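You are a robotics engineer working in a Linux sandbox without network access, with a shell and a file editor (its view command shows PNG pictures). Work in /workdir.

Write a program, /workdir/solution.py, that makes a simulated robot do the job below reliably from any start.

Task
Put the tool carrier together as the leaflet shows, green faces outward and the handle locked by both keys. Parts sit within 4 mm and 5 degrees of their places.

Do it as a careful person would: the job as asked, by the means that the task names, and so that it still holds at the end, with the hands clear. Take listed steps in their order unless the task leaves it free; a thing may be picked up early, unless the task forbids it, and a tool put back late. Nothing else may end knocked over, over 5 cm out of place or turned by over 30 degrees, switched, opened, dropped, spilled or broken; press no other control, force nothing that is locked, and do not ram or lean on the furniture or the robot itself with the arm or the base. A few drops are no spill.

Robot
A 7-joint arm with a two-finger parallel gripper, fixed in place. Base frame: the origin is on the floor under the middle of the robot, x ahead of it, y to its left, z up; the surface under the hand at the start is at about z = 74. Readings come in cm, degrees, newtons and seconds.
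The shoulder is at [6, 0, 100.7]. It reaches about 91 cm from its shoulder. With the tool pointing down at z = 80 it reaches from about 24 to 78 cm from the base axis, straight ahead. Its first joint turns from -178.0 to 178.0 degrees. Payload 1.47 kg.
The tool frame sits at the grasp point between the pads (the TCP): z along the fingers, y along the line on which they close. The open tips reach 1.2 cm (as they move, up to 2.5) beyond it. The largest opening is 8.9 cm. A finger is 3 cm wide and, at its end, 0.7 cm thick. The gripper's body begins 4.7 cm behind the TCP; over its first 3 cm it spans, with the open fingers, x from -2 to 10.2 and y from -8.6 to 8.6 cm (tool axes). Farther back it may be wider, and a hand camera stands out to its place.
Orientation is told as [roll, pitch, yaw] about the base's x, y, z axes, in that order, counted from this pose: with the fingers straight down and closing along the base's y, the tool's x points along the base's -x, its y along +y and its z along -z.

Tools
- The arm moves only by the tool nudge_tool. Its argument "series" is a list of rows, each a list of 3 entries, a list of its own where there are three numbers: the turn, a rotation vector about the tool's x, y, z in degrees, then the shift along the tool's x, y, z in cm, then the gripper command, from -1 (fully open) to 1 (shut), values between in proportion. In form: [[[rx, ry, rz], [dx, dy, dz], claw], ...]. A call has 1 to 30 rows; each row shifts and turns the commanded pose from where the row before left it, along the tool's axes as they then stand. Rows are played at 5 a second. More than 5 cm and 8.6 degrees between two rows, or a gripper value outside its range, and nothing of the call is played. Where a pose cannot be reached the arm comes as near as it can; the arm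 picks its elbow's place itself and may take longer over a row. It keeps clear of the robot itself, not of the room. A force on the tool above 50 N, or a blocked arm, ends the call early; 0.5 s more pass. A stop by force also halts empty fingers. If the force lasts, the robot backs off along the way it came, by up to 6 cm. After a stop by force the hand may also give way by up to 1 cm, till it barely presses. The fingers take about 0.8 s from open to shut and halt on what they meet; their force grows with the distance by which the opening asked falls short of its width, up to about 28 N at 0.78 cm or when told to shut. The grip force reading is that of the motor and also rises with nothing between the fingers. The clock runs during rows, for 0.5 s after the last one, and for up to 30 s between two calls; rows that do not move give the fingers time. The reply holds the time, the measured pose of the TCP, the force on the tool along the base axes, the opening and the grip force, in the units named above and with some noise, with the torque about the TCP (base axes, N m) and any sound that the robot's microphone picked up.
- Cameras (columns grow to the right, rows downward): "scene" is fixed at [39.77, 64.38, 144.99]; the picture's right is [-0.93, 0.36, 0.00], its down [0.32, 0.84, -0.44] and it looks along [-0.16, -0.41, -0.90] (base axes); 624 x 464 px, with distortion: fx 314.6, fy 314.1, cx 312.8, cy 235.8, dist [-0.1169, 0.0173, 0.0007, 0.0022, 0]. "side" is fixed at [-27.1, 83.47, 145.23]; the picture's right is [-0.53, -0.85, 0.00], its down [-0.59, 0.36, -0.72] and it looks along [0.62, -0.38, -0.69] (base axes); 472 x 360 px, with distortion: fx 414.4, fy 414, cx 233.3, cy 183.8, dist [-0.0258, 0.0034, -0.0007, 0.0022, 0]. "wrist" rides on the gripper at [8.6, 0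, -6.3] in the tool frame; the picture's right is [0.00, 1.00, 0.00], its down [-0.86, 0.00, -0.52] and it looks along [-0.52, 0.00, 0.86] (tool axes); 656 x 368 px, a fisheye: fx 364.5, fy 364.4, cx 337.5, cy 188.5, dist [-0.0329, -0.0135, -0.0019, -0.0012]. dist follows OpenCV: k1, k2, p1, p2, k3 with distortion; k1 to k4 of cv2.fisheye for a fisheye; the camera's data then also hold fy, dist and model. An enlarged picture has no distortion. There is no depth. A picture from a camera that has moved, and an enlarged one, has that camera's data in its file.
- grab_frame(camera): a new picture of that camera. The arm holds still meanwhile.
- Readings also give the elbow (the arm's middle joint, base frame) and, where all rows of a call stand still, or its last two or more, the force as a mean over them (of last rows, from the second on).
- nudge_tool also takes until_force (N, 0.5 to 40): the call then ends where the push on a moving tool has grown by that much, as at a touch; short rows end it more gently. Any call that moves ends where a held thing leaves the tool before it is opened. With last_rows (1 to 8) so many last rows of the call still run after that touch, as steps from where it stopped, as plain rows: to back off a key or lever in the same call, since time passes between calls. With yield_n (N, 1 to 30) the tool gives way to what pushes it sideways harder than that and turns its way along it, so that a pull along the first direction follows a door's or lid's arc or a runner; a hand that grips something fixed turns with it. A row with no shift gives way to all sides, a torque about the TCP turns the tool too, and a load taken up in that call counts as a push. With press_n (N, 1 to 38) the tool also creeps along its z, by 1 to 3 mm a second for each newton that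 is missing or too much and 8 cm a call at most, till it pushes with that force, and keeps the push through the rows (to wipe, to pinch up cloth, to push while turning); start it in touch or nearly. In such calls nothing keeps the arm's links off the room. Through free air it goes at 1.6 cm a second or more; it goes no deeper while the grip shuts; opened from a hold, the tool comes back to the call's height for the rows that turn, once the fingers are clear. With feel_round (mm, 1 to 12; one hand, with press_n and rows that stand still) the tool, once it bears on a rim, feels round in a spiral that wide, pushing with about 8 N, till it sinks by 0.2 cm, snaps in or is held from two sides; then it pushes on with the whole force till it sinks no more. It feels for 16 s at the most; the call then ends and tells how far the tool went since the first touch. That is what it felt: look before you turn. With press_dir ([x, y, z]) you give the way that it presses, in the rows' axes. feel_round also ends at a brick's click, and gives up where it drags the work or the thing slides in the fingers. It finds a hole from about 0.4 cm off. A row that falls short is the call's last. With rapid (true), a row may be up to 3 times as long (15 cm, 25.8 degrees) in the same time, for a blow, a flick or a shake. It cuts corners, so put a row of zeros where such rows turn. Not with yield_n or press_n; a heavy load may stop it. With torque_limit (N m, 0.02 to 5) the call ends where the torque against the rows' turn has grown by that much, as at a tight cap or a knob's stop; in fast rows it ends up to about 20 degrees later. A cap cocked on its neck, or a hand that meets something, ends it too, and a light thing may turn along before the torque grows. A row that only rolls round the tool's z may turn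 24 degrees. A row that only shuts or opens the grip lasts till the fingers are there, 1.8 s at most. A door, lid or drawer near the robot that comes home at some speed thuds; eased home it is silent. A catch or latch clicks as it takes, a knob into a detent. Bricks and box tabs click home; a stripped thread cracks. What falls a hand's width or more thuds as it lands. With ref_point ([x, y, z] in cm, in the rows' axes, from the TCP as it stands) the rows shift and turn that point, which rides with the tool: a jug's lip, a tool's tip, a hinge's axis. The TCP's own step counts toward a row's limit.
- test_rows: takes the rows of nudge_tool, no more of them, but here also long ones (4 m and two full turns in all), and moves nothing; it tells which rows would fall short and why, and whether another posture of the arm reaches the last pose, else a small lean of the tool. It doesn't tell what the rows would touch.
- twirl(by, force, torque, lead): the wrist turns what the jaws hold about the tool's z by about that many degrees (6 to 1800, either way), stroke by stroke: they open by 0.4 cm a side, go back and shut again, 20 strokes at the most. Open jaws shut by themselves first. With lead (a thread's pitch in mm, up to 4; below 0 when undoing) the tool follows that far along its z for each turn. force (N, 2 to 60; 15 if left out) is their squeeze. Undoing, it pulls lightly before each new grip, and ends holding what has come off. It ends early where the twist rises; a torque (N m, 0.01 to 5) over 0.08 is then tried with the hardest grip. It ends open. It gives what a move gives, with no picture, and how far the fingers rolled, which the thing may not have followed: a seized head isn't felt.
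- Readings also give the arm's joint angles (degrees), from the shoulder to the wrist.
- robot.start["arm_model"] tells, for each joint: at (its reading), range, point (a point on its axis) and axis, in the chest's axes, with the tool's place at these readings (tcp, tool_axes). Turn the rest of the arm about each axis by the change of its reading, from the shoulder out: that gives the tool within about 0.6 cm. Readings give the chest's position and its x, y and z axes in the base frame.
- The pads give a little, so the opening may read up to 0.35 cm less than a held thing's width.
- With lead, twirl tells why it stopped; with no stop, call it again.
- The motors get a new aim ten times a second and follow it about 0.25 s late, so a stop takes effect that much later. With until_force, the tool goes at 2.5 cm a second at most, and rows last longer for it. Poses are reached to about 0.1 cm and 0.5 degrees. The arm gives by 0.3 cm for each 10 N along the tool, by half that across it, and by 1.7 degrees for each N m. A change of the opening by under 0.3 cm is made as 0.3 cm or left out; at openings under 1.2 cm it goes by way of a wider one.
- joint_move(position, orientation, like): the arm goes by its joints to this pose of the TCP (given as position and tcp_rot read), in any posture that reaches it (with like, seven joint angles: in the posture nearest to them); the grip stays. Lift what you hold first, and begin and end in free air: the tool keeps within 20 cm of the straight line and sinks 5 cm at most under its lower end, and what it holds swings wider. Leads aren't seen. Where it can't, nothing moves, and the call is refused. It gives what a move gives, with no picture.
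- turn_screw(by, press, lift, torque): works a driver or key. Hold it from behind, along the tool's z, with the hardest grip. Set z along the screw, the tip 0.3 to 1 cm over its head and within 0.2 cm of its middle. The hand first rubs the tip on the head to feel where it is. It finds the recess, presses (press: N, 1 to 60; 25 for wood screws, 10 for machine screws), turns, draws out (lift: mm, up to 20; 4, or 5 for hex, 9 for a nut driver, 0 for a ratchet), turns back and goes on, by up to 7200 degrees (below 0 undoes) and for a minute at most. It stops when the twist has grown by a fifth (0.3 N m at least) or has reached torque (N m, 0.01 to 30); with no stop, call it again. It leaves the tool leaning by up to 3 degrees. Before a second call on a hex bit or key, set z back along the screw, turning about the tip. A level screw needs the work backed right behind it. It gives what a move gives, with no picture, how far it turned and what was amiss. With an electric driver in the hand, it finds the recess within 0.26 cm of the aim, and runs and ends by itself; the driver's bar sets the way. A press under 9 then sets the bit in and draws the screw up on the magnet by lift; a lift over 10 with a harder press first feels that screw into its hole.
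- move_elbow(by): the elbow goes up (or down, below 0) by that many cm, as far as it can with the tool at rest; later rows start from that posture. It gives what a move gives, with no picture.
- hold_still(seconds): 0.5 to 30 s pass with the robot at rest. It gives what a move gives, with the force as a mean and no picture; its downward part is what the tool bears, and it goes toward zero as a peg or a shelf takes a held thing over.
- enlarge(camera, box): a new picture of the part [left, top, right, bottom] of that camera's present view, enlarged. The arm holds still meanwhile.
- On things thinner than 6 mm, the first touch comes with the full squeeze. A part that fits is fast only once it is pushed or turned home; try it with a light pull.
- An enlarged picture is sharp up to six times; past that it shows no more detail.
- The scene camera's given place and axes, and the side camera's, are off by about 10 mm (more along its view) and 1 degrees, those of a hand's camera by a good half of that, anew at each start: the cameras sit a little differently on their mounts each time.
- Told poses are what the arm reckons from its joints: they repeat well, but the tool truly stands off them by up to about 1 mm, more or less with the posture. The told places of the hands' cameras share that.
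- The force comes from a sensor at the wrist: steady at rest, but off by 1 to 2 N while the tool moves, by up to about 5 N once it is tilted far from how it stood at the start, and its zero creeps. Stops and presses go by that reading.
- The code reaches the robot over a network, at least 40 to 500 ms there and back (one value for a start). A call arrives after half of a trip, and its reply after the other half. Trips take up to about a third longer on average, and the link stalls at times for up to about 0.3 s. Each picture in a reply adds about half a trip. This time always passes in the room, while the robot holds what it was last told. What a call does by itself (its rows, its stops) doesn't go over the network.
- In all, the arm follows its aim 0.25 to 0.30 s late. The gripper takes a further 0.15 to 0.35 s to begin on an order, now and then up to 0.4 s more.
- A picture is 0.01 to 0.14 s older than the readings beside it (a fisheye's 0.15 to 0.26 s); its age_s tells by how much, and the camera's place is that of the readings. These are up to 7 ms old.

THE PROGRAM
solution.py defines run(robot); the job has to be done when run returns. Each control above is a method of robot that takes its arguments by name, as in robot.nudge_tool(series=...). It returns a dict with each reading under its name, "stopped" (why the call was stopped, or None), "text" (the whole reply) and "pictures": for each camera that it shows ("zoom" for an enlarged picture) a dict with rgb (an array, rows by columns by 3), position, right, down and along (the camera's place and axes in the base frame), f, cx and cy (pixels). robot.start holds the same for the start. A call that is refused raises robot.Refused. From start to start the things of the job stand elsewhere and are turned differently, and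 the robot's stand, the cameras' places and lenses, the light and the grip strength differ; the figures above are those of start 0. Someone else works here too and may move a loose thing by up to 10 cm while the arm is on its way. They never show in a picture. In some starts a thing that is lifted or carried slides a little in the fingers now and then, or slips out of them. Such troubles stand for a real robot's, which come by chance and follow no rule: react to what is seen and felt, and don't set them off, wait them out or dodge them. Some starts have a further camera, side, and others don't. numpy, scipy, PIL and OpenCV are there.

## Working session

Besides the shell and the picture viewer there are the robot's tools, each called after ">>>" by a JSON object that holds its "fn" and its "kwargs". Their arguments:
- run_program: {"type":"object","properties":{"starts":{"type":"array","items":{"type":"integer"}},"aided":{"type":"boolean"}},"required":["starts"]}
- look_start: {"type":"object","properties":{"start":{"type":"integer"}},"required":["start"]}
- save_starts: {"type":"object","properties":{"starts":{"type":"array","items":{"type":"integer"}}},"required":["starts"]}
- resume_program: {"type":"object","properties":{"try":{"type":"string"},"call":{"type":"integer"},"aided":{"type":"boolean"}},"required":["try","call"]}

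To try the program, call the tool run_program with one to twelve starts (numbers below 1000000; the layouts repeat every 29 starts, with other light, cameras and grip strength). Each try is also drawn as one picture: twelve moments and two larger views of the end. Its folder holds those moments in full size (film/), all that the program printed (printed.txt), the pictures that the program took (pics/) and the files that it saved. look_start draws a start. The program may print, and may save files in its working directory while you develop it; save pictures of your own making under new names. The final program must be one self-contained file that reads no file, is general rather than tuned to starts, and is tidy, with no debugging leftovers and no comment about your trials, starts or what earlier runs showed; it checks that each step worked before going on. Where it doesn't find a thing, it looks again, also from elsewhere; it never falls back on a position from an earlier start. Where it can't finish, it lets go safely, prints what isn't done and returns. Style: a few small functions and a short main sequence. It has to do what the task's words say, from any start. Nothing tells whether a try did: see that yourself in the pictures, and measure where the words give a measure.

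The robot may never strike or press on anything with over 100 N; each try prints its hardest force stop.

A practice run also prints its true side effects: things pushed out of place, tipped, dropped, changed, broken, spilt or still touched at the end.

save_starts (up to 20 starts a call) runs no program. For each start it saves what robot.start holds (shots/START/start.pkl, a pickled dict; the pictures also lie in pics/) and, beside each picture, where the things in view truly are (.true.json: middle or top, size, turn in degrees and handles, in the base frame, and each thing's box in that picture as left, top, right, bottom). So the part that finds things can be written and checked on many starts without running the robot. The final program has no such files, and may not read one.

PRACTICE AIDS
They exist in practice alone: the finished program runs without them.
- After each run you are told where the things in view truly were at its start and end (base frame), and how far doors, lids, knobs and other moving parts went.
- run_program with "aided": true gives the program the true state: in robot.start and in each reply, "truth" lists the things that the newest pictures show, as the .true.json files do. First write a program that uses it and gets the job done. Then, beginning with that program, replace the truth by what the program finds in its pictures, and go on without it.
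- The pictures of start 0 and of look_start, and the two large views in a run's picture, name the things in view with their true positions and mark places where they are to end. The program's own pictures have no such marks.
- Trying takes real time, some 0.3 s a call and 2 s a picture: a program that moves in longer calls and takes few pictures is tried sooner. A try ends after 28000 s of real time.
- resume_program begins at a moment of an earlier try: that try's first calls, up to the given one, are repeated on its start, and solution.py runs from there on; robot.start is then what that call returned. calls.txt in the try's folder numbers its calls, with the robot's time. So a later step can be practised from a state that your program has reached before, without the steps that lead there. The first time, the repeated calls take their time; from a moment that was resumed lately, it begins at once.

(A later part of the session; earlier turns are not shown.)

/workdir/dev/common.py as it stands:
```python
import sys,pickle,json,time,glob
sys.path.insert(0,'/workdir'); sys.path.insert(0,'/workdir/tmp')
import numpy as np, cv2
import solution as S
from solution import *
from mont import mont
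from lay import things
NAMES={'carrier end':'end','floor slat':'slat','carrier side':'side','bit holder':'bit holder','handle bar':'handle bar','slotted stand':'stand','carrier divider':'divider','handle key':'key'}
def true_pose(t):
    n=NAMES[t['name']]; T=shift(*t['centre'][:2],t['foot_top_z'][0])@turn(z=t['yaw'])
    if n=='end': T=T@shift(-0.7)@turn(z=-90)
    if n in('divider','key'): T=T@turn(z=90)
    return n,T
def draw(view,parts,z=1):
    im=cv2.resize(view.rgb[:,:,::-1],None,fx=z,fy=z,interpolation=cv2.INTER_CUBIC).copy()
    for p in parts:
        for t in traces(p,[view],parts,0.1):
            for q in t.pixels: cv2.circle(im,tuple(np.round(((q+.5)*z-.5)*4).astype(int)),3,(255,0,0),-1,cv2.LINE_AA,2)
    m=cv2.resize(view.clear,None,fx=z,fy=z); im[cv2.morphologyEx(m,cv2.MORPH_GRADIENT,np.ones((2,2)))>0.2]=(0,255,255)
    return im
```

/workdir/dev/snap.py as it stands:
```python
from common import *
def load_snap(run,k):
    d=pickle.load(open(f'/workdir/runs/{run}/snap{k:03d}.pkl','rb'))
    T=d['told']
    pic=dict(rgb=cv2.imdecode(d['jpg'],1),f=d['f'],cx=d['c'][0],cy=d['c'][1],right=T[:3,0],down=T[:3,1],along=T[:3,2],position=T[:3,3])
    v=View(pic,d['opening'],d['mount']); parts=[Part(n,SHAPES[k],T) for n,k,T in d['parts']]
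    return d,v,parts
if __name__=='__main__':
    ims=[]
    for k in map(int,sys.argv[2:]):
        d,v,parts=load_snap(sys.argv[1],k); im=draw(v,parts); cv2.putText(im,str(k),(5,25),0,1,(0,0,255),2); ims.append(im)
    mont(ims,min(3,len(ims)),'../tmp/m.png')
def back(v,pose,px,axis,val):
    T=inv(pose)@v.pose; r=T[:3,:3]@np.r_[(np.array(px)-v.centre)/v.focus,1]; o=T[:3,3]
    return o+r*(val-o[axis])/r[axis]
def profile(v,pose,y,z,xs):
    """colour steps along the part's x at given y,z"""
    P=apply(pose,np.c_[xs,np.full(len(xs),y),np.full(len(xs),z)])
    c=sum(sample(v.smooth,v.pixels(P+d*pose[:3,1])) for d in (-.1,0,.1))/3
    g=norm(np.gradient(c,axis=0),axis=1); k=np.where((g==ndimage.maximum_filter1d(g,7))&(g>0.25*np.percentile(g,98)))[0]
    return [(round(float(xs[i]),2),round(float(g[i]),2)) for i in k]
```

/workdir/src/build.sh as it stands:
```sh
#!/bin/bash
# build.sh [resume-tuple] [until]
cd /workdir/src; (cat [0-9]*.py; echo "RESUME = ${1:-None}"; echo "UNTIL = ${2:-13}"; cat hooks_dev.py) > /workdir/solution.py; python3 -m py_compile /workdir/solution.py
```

>>> {"fn": "resume_program", "kwargs": {"try": "017_start0", "call": 262, "aided": true}}

```text
start 0: the program ran to its end; ended at 800 s after 50 calls; force stops 0; side effects: none; picture: runs/018_start0/film.png
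truly, at the start (base frame, cm): carrier end middle [33.3, 57.9, 81.5], turned -47.0 degrees; carrier end middle [57.6, 35.9, 81.5], turned -138.0 degrees; floor slat middle [47.7, 54.7, 74.7], turned 54.0 degrees; floor slat middle [51.4, 45.2, 74.7], turned 48.0 degrees; floor slat middle [51.0, 17.9, 74.7], turned -40.0 degrees; carrier side middle [31.4, 69.1, 77.2], turned 61.0 degrees; carrier divider middle [21.4, 45.0, 76.4], turned 61.0 degrees; handle key middle [29.1, 40.8, 77.3], turned 61.0 degrees; carrier side middle [19.4, 67.8, 77.2], turned -127.0 degrees; carrier divider middle [23.8, 49.2, 76.4], turned 61.0 degrees; handle key middle [31.5, 45.0, 77.3], turned 61.0 degrees; bit holder middle [38.1, 34.5, 74.8], turned -141.0 degrees; handle bar middle [16.9, 76.4, 75.1], turned 50.0 degrees; slotted stand middle [24.7, 46.0, 74.9], turned -29.0 degrees
truly, at the end (base frame, cm): carrier end middle [66.9, 19.7, 81.5], turned 137.0 degrees; carrier end middle [54.2, 31.3, 81.5], turned -42.0 degrees; floor slat middle [62.6, 27.8, 75.9], turned -43.0 degrees; floor slat middle [58.5, 23.3, 75.9], turned -42.0 degrees; floor slat middle [60.6, 25.6, 75.9], turned 138.0 degrees; carrier side middle [64.1, 29.3, 77.2], turned 138.0 degrees; carrier divider middle [63.0, 23.2, 78.5], turned 137.0 degrees; handle key middle [29.1, 40.8, 77.3], turned 60.0 degrees; carrier side middle [57.0, 21.6, 77.2], turned -43.0 degrees; carrier divider middle [58.0, 27.8, 78.5], turned 138.0 degrees; handle key middle [31.5, 45.0, 77.3], turned 60.0 degrees; bit holder middle [60.5, 25.5, 80.0], turned -43.0 degrees; handle bar middle [58.6, 27.3, 86.8], turned -43.0 degrees; slotted stand middle [24.8, 46.1, 74.9], turned -30.0 degrees
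s)
  File "solution.py", line 1026, in pick
    raise Trouble(f"the {part.name} is not where it was")
<run_path>.Trouble: the key is not where it was
```

```bash
cd /workdir; cat runs/018_start0/log.txt | grep -v 'inspect [sd]'  | cut -c1-150
```

```text
pick bit holder 0.01 [-0.94  0.    3.  ] 10.00 4.40 0 [47.25 46.25 77.01 -8.44 -1.47 -9.89]
  sight bit holder 0.87 [-0.06 -0.06 -0.01  0.   -0.   -0.02] #1
   go [-0.   -0.    0.03  0.1  -0.   -0.01] [ 0.5 -0.1 -0.5] 
   go [ 0.06 -0.09 -0.02  0.1  -0.   -0.01] [-0.1 -0.1 -0.5] 
  grip 2.40 [ 0.3 -0.2  0.3] [ 0.07 -0.09 -0.05  0.1  -0.   -0.01]
   go [-0.02  0.05  0.01  0.   -0.   -0.  ] [ 0.1  0.1 -0.8] 
   slid? [138.29 137.72] [ 0.01  0.   -0.04  0.   -0.02 -0.  ]
  measure 0.79 [-0.11  0.07 -0.04  0.   -0.16 -0.01] carrier [-0.07 -0.05  0.03 -0.   -0.01 -0.1 ] #2
   truth bit holder [-0.08 -0.06  0.  ] tilt 1 z [0.01 0.09]
   go [ 0.02  0.01 -0.03  0.13 -0.16 -0.19] [ 0.7 -0.5 -0.1] 
   go [ 0.    0.03  0.01  0.13 -0.06 -0.19] [ 0.8 -0.5  0. ] 
   slid? [131.02 133.34] [-0.   -0.    0.02 -0.   -0.15  0.  ]
  measure 0.74 [ 0.03 -0.02  0.01  0.    0.05  0.  ] carrier [ 0.03  0.   -0.01 -0.   -0.01 -0.02] #3
   truth bit holder [-0.02 -0.02 -0.01] tilt 1 z [-0.01 -0.02]
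   go [-0.01 -0.01 -0.03  0.14 -0.11 -0.2 ] [ 0.7 -0.7 -0.2] 
   go [ 0.   -0.01 -0.03  0.14 -0.01 -0.2 ] [ 0.7  0.1 -0.2] 
   go [ 0.05 -0.02 -0.04  0.04 -0.01 -0.2 ] [ 0.2 -0.5  2.2] 
  lower [0.04 0.02 0.05 0.   0.01 0.21] [ 0.2 -0.5  2.2]
   go [ 0.01 -0.03  0.02 -0.    0.    0.  ] [ 0.7 -0.4  0. ] 
   go [-0.03 -0.02 -0.01 -0.    0.    0.  ] [ 0.9 -0.3 -0.2] 
  inspect end 0.87 moved [ 0.05  0.05 -0.   -0.03  0.    0.13] off [ 0.   -0.01  0.   -0.03 -0.09  0.18]
  inspect end 0.86 moved [-0.02 -0.02 -0.   -0.01 -0.   -0.06] off [ 0.   -0.01  0.01 -0.11  0.1  -0.02]
  inspect bit holder 0.71 moved [ 0.05 -0.    0.01  0.06  0.04  0.24] off [ 0.01  0.03  0.01  0.06  0.04 -0.04] #4
== state 10 call 283 cpu 2
pick handle bar 1.32 [-13.33   0.     3.18] 40.00 3.80 0 [ 87.99  66.32  77.21 -38.26 -24.77 -31.41]
  sight handle bar 0.84 [-0.09 -0.05  0.   -0.    0.   -0.06] #5
   go [ 0.02 -0.01 -0.07  0.09  0.1   0.13] [-0.3  0.7 -0.7] 
   go [ 0.01 -0.1   0.01  0.09  0.1   0.13] [-0.6  1.3 -0.6] 
  grip 1.80 [-0.5  1.3 -0.7] [ 0.02 -0.1  -0.01  0.09  0.1   0.13]
   go [-0.05 -0.01 -0.05  0.14  0.2   0.08] [-0.7  1.1 -1.1] 
   slid? [195.8 194.4] [ 0.03  0.   -0.04  0.   -0.21 -0.  ]
  measure 0.87 [-0.01 -0.06 -0.   -0.   -0.    0.01] carrier [ 0.  0.  0.  0.  0. -0.] #6
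   truth handle bar [-0.07 -0.07 -0.07] tilt 0 z [-0.04  0.01]
   go [-0.03  0.01  0.1   0.1  -0.1   0.01] [ 0.3 -0.3 -1.5] 
   STOP 293 stopped in row 10: the force on the tool changed by as much 
   go [-0.4   0.01 -0.3   0.1   0.1   0.01] [ 0.  -0.2 -1. ] stopped in row 10: the force on the tool changed by as much 
  lower [-0.49  0.01 -0.    0.08 -0.1   0.06] [ 0.  -0.2 -1. ]
  wriggle [-0.22 -0.07 -0.05  0.16  0.1   0.12] [ 0.8 -0.1 -1.3]
   go [ 0.01  0.04 -0.05  0.07 -0.2   0.16] [ 0.4 -0.5 -1.4] 
  lower [-0.04 -0.05 -0.    0.16  0.2  -0.08] [ 0.4 -0.5 -1.4]
   go [-0.06  0.12 -0.    0.07 -0.1   0.16] [ 0.6  0.7 -1.1] 
  lower [-0.05 -0.13 -0.06  0.16  0.1  -0.08] [ 0.6  0.7 -1.1]
   slid? [157.22 160.71] [ 0.06  0.   -0.07 -0.    0.01 -0.  ]
  measure 0.80 [-0.   -0.02 -0.01  0.01  0.02 -0.02] carrier [-0.16  0.04 -0.01  0.   -0.01  0.  ] #7
   truth handle bar [ 0.01 -0.01  0.04] tilt 0 z [-0.04  0.02]
   go [-0.03  0.03 -0.02  0.01 -0.18  0.22] [ 0.3 -0.7 -1.4] 
   STOP 300 stopped in row 11: the force on the tool changed by as much 
   go [-2.16  0.01 -1.86  0.01 -0.18  0.22] [ 0.5  0.3 -1.1] stopped in row 11: the force on the tool changed by as much 
  lower [-2.86 -0.04 -0.01  0.15  0.18 -0.16] [ 0.5  0.3 -1.1]
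  wriggle [-2.65 -0.01 -0.07  0.61  0.37 -0.48] [-0.9  1.  -0.8]
   go [ 0.02 -0.06  0.02  0.01 -0.18  0.22] [ 0.5 -0.3 -0.6] 
  lower [ 0.02  0.03 -0.04  0.15  0.18 -0.16] [ 0.5 -0.3 -0.6]
   go [ 0.01 -0.06 -0.   -0.   -0.    0.  ] [ 0.3  0.  -0.6] 
   go [-0.05  0.02  0.07 -0.   -0.    0.  ] [-0.1 -0.3 -0.7] 
   elbow [5.2, 3.4, 15.8, 115.0, 26.1, 43.2, -58.2]
  inspect end 0.21 moved [ 0.   -0.01 -0.   -0.01  0.   -0.67] off [-0.    0.06  0.   -0.03 -0.08 -0.29]
  inspect end 0.16 moved [-0.07  0.15  0.    0.01  0.01 -0.88] off [ 0.    0.06  0.01 -0.11  0.11 -0.7 ]
  inspect bit holder 0.35 moved [ 0.   -0.    0.    0.02  0.   -0.02] off [0.09 0.06 0.01 0.09 0.04 0.15]
  inspect handle bar 0.69 moved [-0.02  0.08 -0.01 -0.03  0.03 -0.09] off [ 0.1  -0.02 -0.01  0.03 -0.03  0.14] #8
== state 11 call 310 cpu 2
pick key 0.92 [0.   0.   7.01] 0.00 1.70 0 [60.42 46.93 81.52 90.18 -0.   -0.  ]
  sight key 0.33 [ 0.02  0.03 -0.01  0.02 -0.03 -0.38] #9
Traceback (most recent call last):
  File "solution.py", line 1349, in run
    do_step(bench, step); save(bench, step + 1)
    ~~~~~~~^^^^^^^^^^^^^
  File "solution.py", line 1298, in do_step
    drop_in(bench, step)
    ~~~~~~~^^^^^^^^^^^^^
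  File "solution.py", line 1246, in drop_in
    flip = pick(bench, part, shift(z=above) @ seat(bench, step), tips)
  File "solution.py", line 1026, in pick
    raise Trouble(f"the {part.name} is not where it was")
<run_path>.Trouble: the key is not where it was
```

```bash
cd /workdir/dev; python3 - <<'E'
from snap import *
ims=[]
for k in (5,6,7,8):
    d,v,parts=load_snap('018_start0',k); ims.append(draw(v,parts,1))
d,v,parts=load_snap('018_start0',9); b=draw(v,parts,2)
cv2.imwrite('../tmp/m.png',np.hstack([np.vstack(ims[:2]),np.vstack(ims[2:]),b[:,300:1000]]))
E
```

```text
(no output)
```

View /workdir/tmp/m.png

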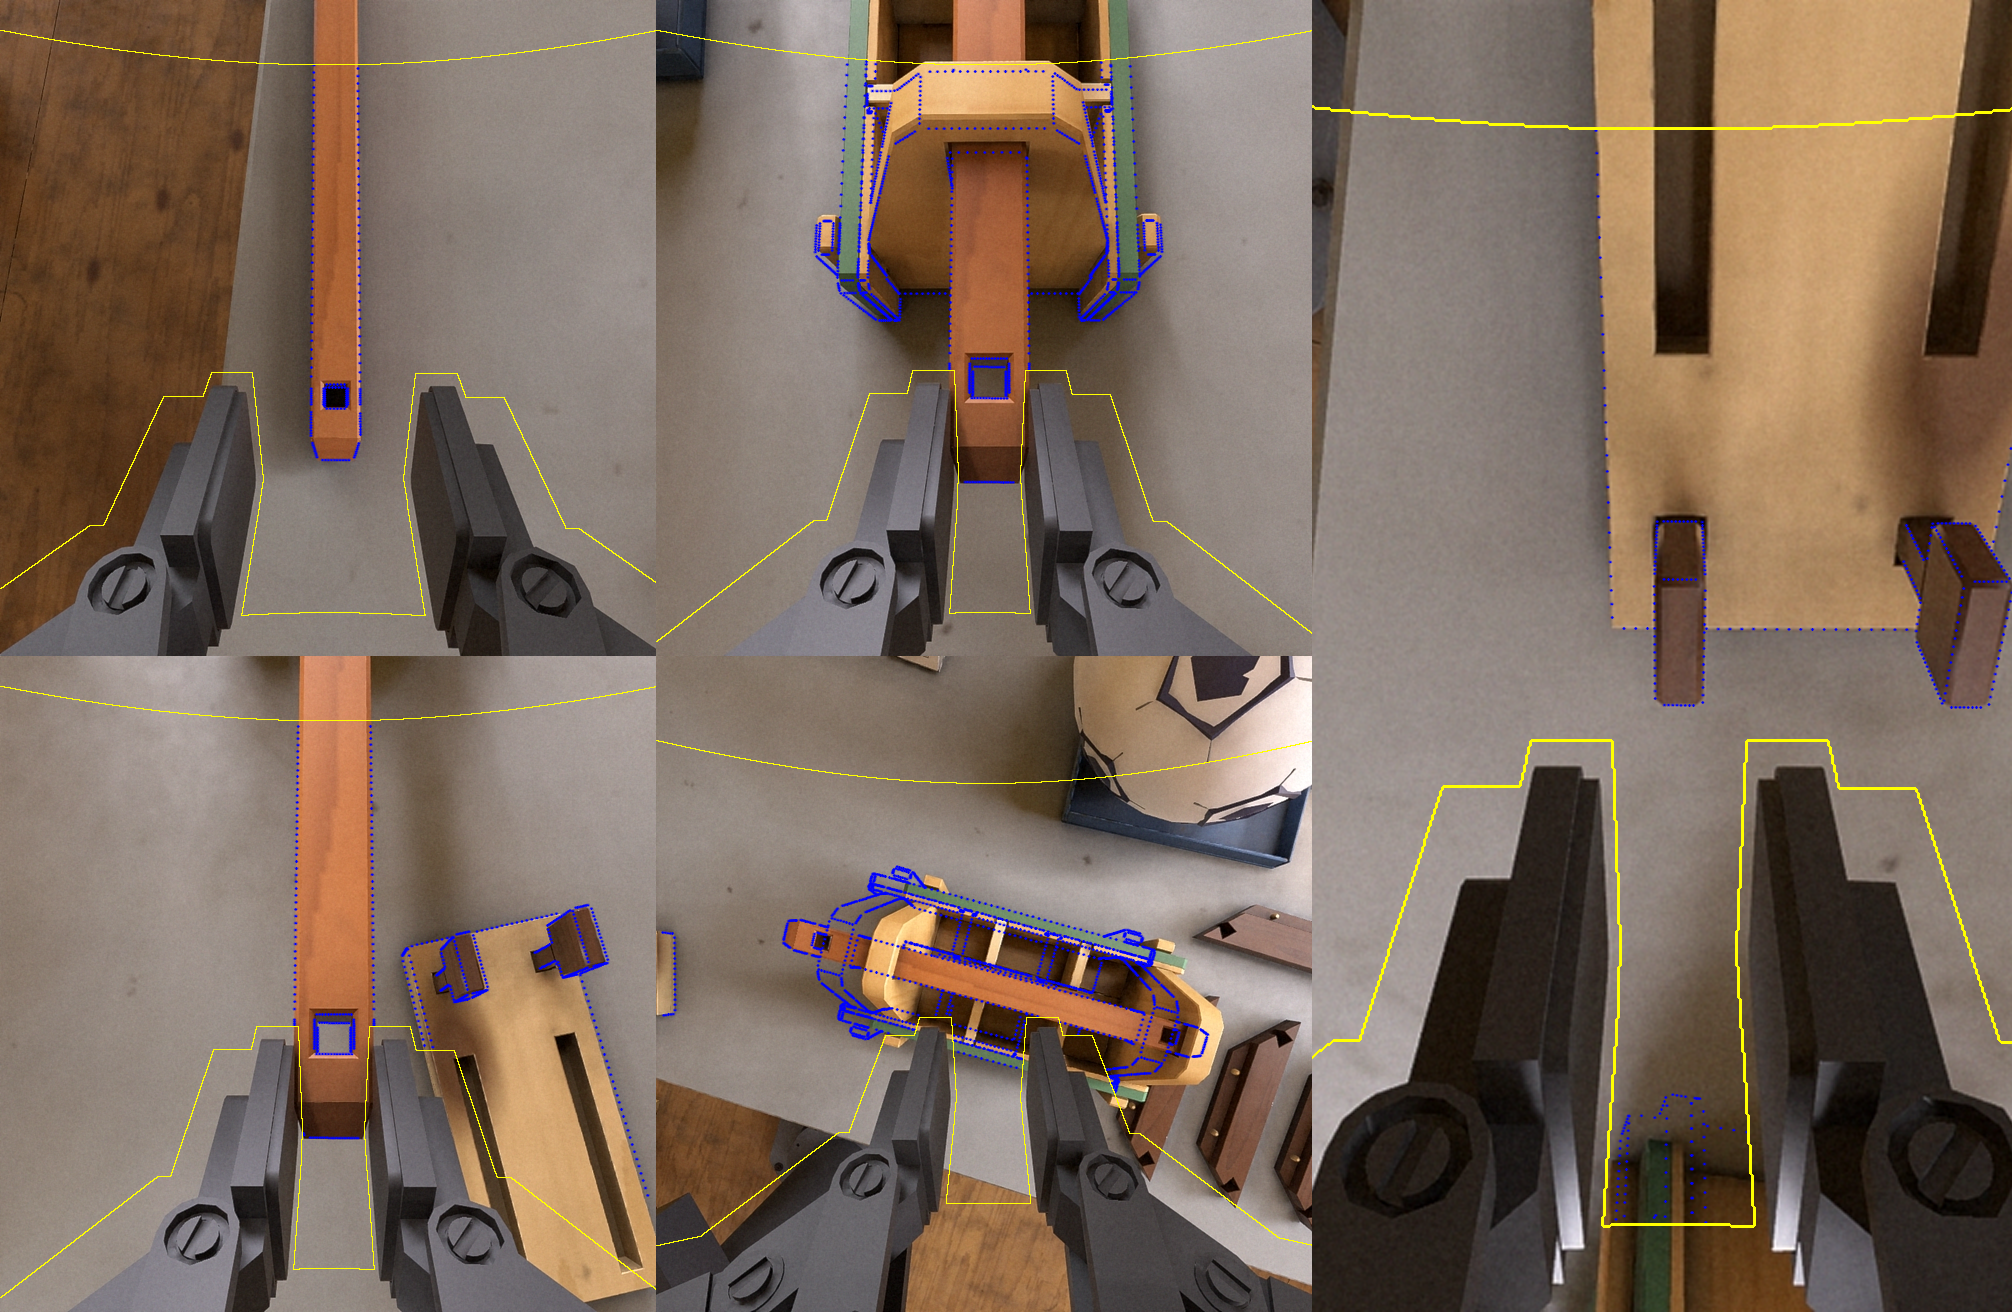

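```bash
cd /workdir; ls; wc -l src/*; cat build.sh; cat src/10_base.py src/15_note.py src/20_shapes.py src/30_arm.py
```

```text
__pycache__
dev
pics
runs
shots
solution.py
src
start0
tmp
   76 src/10_base.py
    8 src/15_note.py
  160 src/20_shapes.py
  114 src/30_arm.py
  397 src/40_see.py
  189 src/50_plan.py
  357 src/60_work.py
    6 src/NOTES.md
    3 src/build.sh
   50 src/hooks_dev.py
   18 src/hooks_elbow.py
   17 src/hooks_hand.py
   21 src/hooks_ramp.py
   17 src/hooks_survey.py
 1433 total
"""Puts the wooden tool carrier together in the order of its leaflet.

Lengths are in cm, angles in degrees, and a pose is a 4 x 4 matrix in the base frame.
"""
from contextlib import suppress
from functools import lru_cache
from itertools import combinations, permutations, product

import cv2
import numpy as np
from scipy import fft, ndimage
from scipy.optimize import least_squares
from scipy.spatial import ConvexHull, cKDTree
from scipy.spatial.transform import Rotation

inv, norm = np.linalg.inv, np.linalg.norm

TABLE = 74.0
SHOULDER = np.array([6.0, 0.0, 100.7])
FULL_OPEN = 8.88
DOWN = np.diag([-1.0, 1.0, -1.0, 1.0])
CAMERA = np.array([[0, -0.8561, -0.5168, 8.635], [1, 0, 0, 0], [0, -0.5168, 0.8561, -6.32], [0, 0, 0, 1]])


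class Trouble(Exception):
    """A step did not work."""


# ---------------------------------------------------------------- poses

def shift(x=0.0, y=0.0, z=0.0):
    T = np.eye(4)
    T[:3, 3] = x, y, z
    return T


def turn(x=0.0, y=0.0, z=0.0):
    T = np.eye(4)
    T[:3, :3] = Rotation.from_rotvec([x, y, z], degrees=True).as_matrix()
    return T


def twist(v):
    return shift(*v[:3]) @ turn(*v[3:])


def untwist(T):
    return np.r_[T[:3, 3], Rotation.from_matrix(T[:3, :3]).as_rotvec(degrees=True)]


def apply(T, points):
    return points @ T[:3, :3].T + T[:3, 3]


def unit(v):
    return v / (norm(v, axis=-1, keepdims=True) + 1e-12)


def wrap(angle):
    return (angle + 180) % 360 - 180


def heading(v):
    return np.degrees(np.arctan2(v[1], v[0]))


def gap(A, B):
    """Distance and angle between two poses."""
    v = untwist(inv(A) @ B)
    return norm(v[:3]), norm(v[3:])


def around(bearing, radius, z):
    return shift(*SHOULDER[:2], z) @ turn(z=bearing) @ shift(radius)


LOG = []


def note(*a):
    LOG.append(" ".join(np.array2string(x, precision=2, suppress_small=True) if isinstance(x, np.ndarray) else
                        "%.2f" % x if isinstance(x, (float, np.floating)) else str(x) for x in a).replace("np.float64", ""))


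# ---------------------------------------------------------------- shapes

WOOD, GREEN, RED, DARK = range(4)


def slab(profile, y0, y1):
    """Corners of a convex (x, z) profile drawn out along y."""
    return np.array([(x, y, z) for x, z in profile for y in (y0, y1)], float)


def block(x0, x1, y0, y1, z0, z1):
    return slab(product((x0, x1), (z0, z1)), y0, y1)


def pair(corners):
    return [corners, corners * [-1, 1, 1]]


def even(half):
    return half + [(-x, z) for x, z in half]


class Solid:
    """A body of convex pieces, each with a colour."""

    def __init__(self, *groups):
        self.pieces = [p for _, pieces in groups for p in pieces]
        self.colours = [colour for colour, pieces in groups for _ in pieces]
        self.planes = [np.unique(ConvexHull(p).equations.round(6) + 0.0, axis=0) for p in self.pieces]
        self.corners = np.vstack(self.pieces)
        self.size = np.ptp(self.corners, axis=0)
        self.middle = (self.corners.min(0) + self.corners.max(0)) / 2
        self.firsts = np.cumsum([0] + [len(p) for p in self.planes[:-1]])
        self.all_planes = np.vstack(self.planes)

    def distances(self, points):
        """How far each point lies outside each piece."""
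        return np.maximum.reduceat(points @ self.all_planes[:, :3].T + self.all_planes[:, 3], self.firsts, axis=1)

    def hides(self, points, eye):
        """Which points the body hides from the eye."""
        height = points @ self.all_planes[:, :3].T + self.all_planes[:, 3] + 0.02
        slope = (eye - points) @ self.all_planes[:, :3].T + 1e-12
        enter = np.maximum.reduceat(np.where(slope < 0, -height / slope, 0), self.firsts, axis=1)
        leave = np.minimum.reduceat(np.where(slope > 0, -height / slope, 1), self.firsts, axis=1)
        return (np.maximum(enter, 0) < np.minimum(leave, 1)).any(1)


class Shape(Solid):
    """A solid with points along its edges (to see it by) and on its skin (to keep clear of it)."""

    def __init__(self, *groups, bevel=0.06):
        super().__init__(*groups)
        self.bevel = bevel
        self.edges = np.vstack([self.edge_points(k) for k in range(len(self.pieces))])
        skins = [self.skin_points(k) for k in range(len(self.pieces))]
        self.skin = np.vstack(skins)
        self.skin_colours = np.repeat(self.colours, [len(s) for s in skins])
        self.cloud = np.vstack([self.corners, self.edges[::10, 0], self.skin[:, 0]])

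    def edge_points(self, k):
        """Rows of point, direction and the two face normals; seams within one colour are left out."""
        corners, planes, rows = self.pieces[k], self.planes[k], []
        on = abs(corners @ planes[:, :3].T + planes[:, 3]) < 1e-3
        for i, j in combinations(range(len(planes)), 2):
            ends = corners[on[:, i] & on[:, j]]
            if len(ends) == 2 and norm(ends[1] - ends[0]) > 0.38:
                length, way = norm(ends[1] - ends[0]), unit(ends[1] - ends[0])
                for s in np.linspace(0.12, length - 0.12, int(7 + 12 * length ** 0.75)):
                    rows.append([ends[0] + s * way, way, planes[i, :3], planes[j, :3]])
        rows = np.array(rows)
        real = np.ones(len(rows), bool)
        for a, b in ((rows[:, 2], rows[:, 3]), (rows[:, 3], rows[:, 2])):
            beyond = rows[:, 0] + 0.04 * unit(b - a * (a * b).sum(1, keepdims=True)) - 0.02 * a
            real &= self.distances(beyond)[:, np.equal(self.colours, self.colours[k])].min(1) > 0
        return rows[real]

    def skin_points(self, k):
        """Rows of point and normal."""
        corners, rows = self.pieces[k], []
        spans = zip(corners.min(0), corners.max(0))
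        grid = np.array(list(product(*[np.linspace(a + 0.2, b - 0.2, int(1.5 + b - a)) for a, b in spans])))
        for plane in self.planes[k]:
            points = grid - (grid @ plane[:3] + plane[3])[:, None] * plane[:3]
            points = points[np.unique(np.round(points / 0.8), axis=0, return_index=True)[1]]
            bare = self.distances(points + 0.05 * plane[:3]).min(1) > 0
            rows += [[p, plane[:3]] for p in points[bare & (self.distances(points)[:, k] < 1e-3)]]
        return np.array(rows).reshape(-1, 2, 3)


def side_layer(y0, y1, middle):
    return (middle + pair(block(8.57, 10.03, y0, y1, 3.2, 6.4))
            + pair(slab([(10.03, 0), (11.4, 0), (11.4, 6), (11, 6.4), (10.03, 6.4)], y0, y1)))


# Every part stands on z = 0, is longest along x and is gripped across y.
END = Shape((WOOD, [block(-6.8, 6.8, -0.7, 0.7, 0, 3.2), block(-4.55, 4.55, 0.7, 2.1, 0, 1.2),
                    slab(even([(4.6, 3.2), (4.6, 6.4), (4.3, 7.85), (3.06, 11.65)]), -0.7, 0.7),
                    slab(even([(2.31, 13.95), (2.19, 14.3), (1.45, 15)]), -0.7, 0.7)]
             + pair(slab([(0.955, 11.65), (3.06, 11.65), (2.31, 13.95), (0.955, 13.95)], -0.7, 0.7))
             + pair(slab([(5.87, 3.2), (6.8, 3.2), (6.8, 6.2), (6.6, 6.4), (6.07, 6.4), (5.87, 6.2)], -0.7, 0.7))))
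SLAT = Shape((WOOD, [block(-8.54, 8.54, -1.5, 1.5, 0, 1.4)]))
SIDE = Shape((GREEN, side_layer(-0.6, 0.2, [block(-8.57, 8.57, -0.6, 0.2, 0, 6.4)])),
             (WOOD, side_layer(0.2, 0.6, [slab(even([(2.97, 0), (2.97, 6.23), (2.8, 6.4)]), 0.2, 0.6)]
                               + pair(slab([(3.83, 0), (3.83, 6.23), (4, 6.4), (8.57, 6.4), (8.57, 0)], 0.2, 0.6)))),
             bevel=0.04)
DIVIDER = Shape((WOOD, [block(-5, 5, -0.4, 0.4, 0, 3.2)]
                 + pair(slab([(1.24, 3.2), (1.24, 3.65), (1.39, 3.8), (5, 3.8), (5, 3.2)], -0.4, 0.4))), bevel=0.04)
HOLDER = Shape((RED, [block(-5, 5, -1.2, 1.2, 0.6, 1.6), block(-2.95, 2.95, -1.2, 1.2, 0, 0.6)]
                + pair(block(3.86, 5, -1.2, 1.2, 0, 0.6))), bevel=0.04)
BAR = Shape((RED, [block(-10.03, 10.03, -0.9, 0.9, 0, 2.2)]
             + pair(block(10.03, 10.91, 0.44, 0.9, 0, 2.2)) + pair(block(10.03, 10.91, -0.9, -0.44, 0, 2.2))
             + pair(np.vstack([block(10.91, 12, -0.9, 0.9, 0, 2.2), block(12, 12.8, -0.65, 0.65, 0.25, 1.95)[4:]]))),
            bevel=0.12)
KEY = Shape((DARK, [block(-1.2, 1.2, -0.4, 0.4, 3.2, 5.6), block(-0.4, 0.4, -0.4, 0.4, 0.6, 3.2)]), bevel=0.1)
STAND = Shape((WOOD, [block(-8.4, 8.4, -3.8, 3.8, 0, 1.9)]), bevel=0.04)
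IN_STAND = [(shape, shift(x, y, 0.5)) for shape, x in ((DIVIDER, -2.4), (KEY, 6.4)) for y in (-2.4, 2.4)]
FULL_STAND = Shape((WOOD, STAND.pieces), *[(s.colours[0], [apply(T, p) for p in s.pieces]) for s, T in IN_STAND])
LOPSIDED = END, SIDE, FULL_STAND
KIT = {"side": (SIDE, 2), "end": (END, 2), "stand": (FULL_STAND, 1), "slat": (SLAT, 3), "handle bar": (BAR, 1),
       "bit holder": (HOLDER, 1)}


def tip_depth(width):
    """How far the finger tips stand out beyond the TCP."""
    return np.sqrt(5.5 ** 2 - (width / 2 - 0.83) ** 2) - 2.97


@lru_cache(None)
def gripper(width):
    """The hand in the tool's axes: fingers, knuckles, body, wrist and camera."""
    y, z = width / 2, tip_depth(width)
    knuckle = y + 5.25 - 0.13 * width
    finger = [block(-1.55, 1.55, y, y + 0.7, z - 1.2, z), block(-1.55, 1.55, y, y + 1.5, z - 4.4, z - 0.85),
              np.vstack([block(-1.55, 1.55, y + 0.3, y + 1.7, z - 6, z - 4), block(-1.55, 1.55, y, y + 3.2, -6, z - 5.9)]),
              block(-0.65, 0.65, y + 2, knuckle, -7.5, z - 6.2 - 0.12 * width)]
    body = [np.vstack([block(-2.5, 2.5, -5.1, 5.1, -6, -4.7), block(-3.75, 3.75, -4.6, 4.6, -15, -14)]),
            block(-3.8, 3.8, -5.2, 5.2, -30, -15), block(-5.6, -3, -1.6, 1.6, -12, -8.3),
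            slab([(7.2, -7.7), (8.5, -9.8), (10.75, -8.55), (9.5, -6.5)], -1.25, 1.25),
            slab([(3, -12.7), (3, -11.4), (8, -8.6), (8, -9.5)], -0.5, 0.5)]
    return Solid((DARK, finger + [p * [1, -1, 1] for p in finger] + body))


class Part:
    def __init__(self, name, shape, pose):
        self.name, self.shape, self.pose = name, shape, pose

    def cloud(self):
        return apply(self.pose, self.shape.cloud)

    def middle(self):
        return apply(self.pose, self.shape.middle)

    def point(self, x=0.0, y=0.0, z=0.0):
        return apply(self.pose, np.array([x, y, z]))

    def at(self, pose):
        return Part(self.name, self.shape, pose)


# ---------------------------------------------------------------- the arm

def wrist_joint(tool):
    """Where the joint before the last lies: behind the hand and towards the shoulder."""
    axis = tool[:3, 2]
    behind = tool[:3, 3] - 24.7 * axis
    return behind + 7.6 * unit(np.cross(axis, np.cross(SHOULDER - behind, axis)))


def spare_reach(tool):
    """How much farther the arm could stretch, or fold, with the tool at this pose."""
    wrist = wrist_joint(tool) - SHOULDER
    return min(64.9 - norm(wrist), norm(wrist[:2]) - 16, norm(tool[:2, 3] - SHOULDER[:2]) - 21)


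def polar(tool):
    """Bearing, radius, height, roll of the last joint and lean of a tool pose."""
    offset = tool[:3, 3] - SHOULDER
    bearing = heading(offset)
    axis = (turn(z=-bearing) @ tool)[:3, 2]
    lean = unit(np.cross([0, 0, -1], axis)) * np.degrees(np.arccos(np.clip(-axis[2], -1, 1)))
    roll = heading((turn(*-lean) @ turn(z=-bearing) @ tool)[:3, 0])
    return np.array([bearing, norm(offset[:2]), tool[2, 3], roll, *lean[:2]])


def unpolar(v):
    return around(*v[:3]) @ turn(*v[4:]) @ turn(z=v[3] + 180) @ DOWN


def aimed(spot, roll, pitch, height):
    """The tool pose at which the camera looks at a spot from this far above it."""
    tool = turn(z=heading(spot - SHOULDER) + roll + 180) @ DOWN @ turn(y=pitch)
    camera = tool @ CAMERA
    return shift(*(spot - camera[:3, 3] + camera[:3, 2] * height / camera[2, 2])) @ tool


def line(start, goal, step=3.5):
    """Poses on the straight way to goal, a row apart."""
    distance, angle = gap(start, goal)
    n = max(1, int(np.ceil(max(distance / step, angle / min(8.0, 4 * step)))))
    v = untwist(inv(start) @ goal)
    return [start @ twist(v * k / n) for k in range(1, n + 1)]


def sweep(start, goal):
    """Poses on a straight way that turns the tool so that the last joint stays in its range."""
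    a, b = polar(start), polar(goal)

    def between(t):
        offset = start[:3, 3] * (1 - t) + goal[:3, 3] * t - SHOULDER
        return unpolar([heading(offset), max(norm(offset[:2]), min(a[1], b[1], 42)), *(a + (b - a) * t)[2:]])

    steps = np.array([gap(between(k / 8), between((k + 1) / 8)) for k in range(8)])
    n = max(1, int(np.ceil(8 * (steps / [4.0, 7.5]).max())))
    return [between(k / n) for k in range(1, n + 1)]


class Arm:
    """Plays poses as rows and keeps the latest readings."""

    def __init__(self, robot):
        self.robot = robot
        self.width = FULL_OPEN
        self.read(robot.start)
        self.aim = self.pose

    def read(self, reply):
        self.reply = reply
        lean = Rotation.from_euler("xyz", reply["tcp_rot"], degrees=True).as_rotvec(degrees=True)
        self.pose = shift(*reply["position"]) @ turn(*lean) @ DOWN
        self.opening = reply["opening"]
        self.force = np.array(reply["ft_force"])
        return reply["stopped"]

    def play(self, poses, width=None, rest=1, **guard):
        """Runs through the poses; gives the reason if the robot stopped early."""
        self.width = self.width if width is None else width
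        claw = float(np.clip(1 - 2 * self.width / FULL_OPEN, -1, 1))
        poses = [self.aim] + list(poses)
        steps = [untwist(inv(a) @ b) for a, b in zip(poses, poses[1:])] + [np.zeros(6)] * rest
        rows = [[v[3:].tolist(), v[:3].tolist(), claw] for v in steps]
        for k in range(0, len(rows), 30):
            stopped = self.read(self.robot.nudge_tool(series=rows[k:k + 30], **guard))
            if stopped:
                break
        # The motors leave out the very smallest steps; asking for these again would only make them hunt.
        way, spin = untwist(inv(self.pose) @ poses[-1]).reshape(2, 3)
        self.aim = self.pose @ shift(*unit(way) * min(norm(way) / 2, 0.04)) @ turn(*unit(spin) * min(norm(spin), 0.28))
        return stopped

    def go(self, goal, step=3.5, **options):
        stopped = self.play(line(self.pose, goal, step), **options)
        note("   go", untwist(inv(goal) @ self.pose), self.force, stopped and stopped[:60] or "")
        return stopped

    def jaws(self, width):
        self.play([], width)

    def raise_elbow(self):
        """Brings the elbow back to the top if it has drifted to one side. The hand must be well clear of things."""
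        if abs(self.reply["joint angles"][2]) > 30:
            bearing, _, _, roll = polar(self.pose)[:4]
            with suppress(self.robot.Refused):
                self.read(self.robot.joint_move(position=self.reply["position"], orientation=self.reply["tcp_rot"],
                                                like=[bearing, 20, 0, 90, 0, 70, -roll]))
                self.aim = self.pose
            note("   elbow", self.reply["joint angles"])

    def picture(self, width):
        """The middle of the wrist camera's view, this many pixels wide and free of distortion."""
        box = [337 - width // 2, 0, 337 + width // 2, 368]
        return self.robot.enlarge(camera="wrist", box=box)["pictures"]["zoom"]

cat: build.sh: No such file or directory
```

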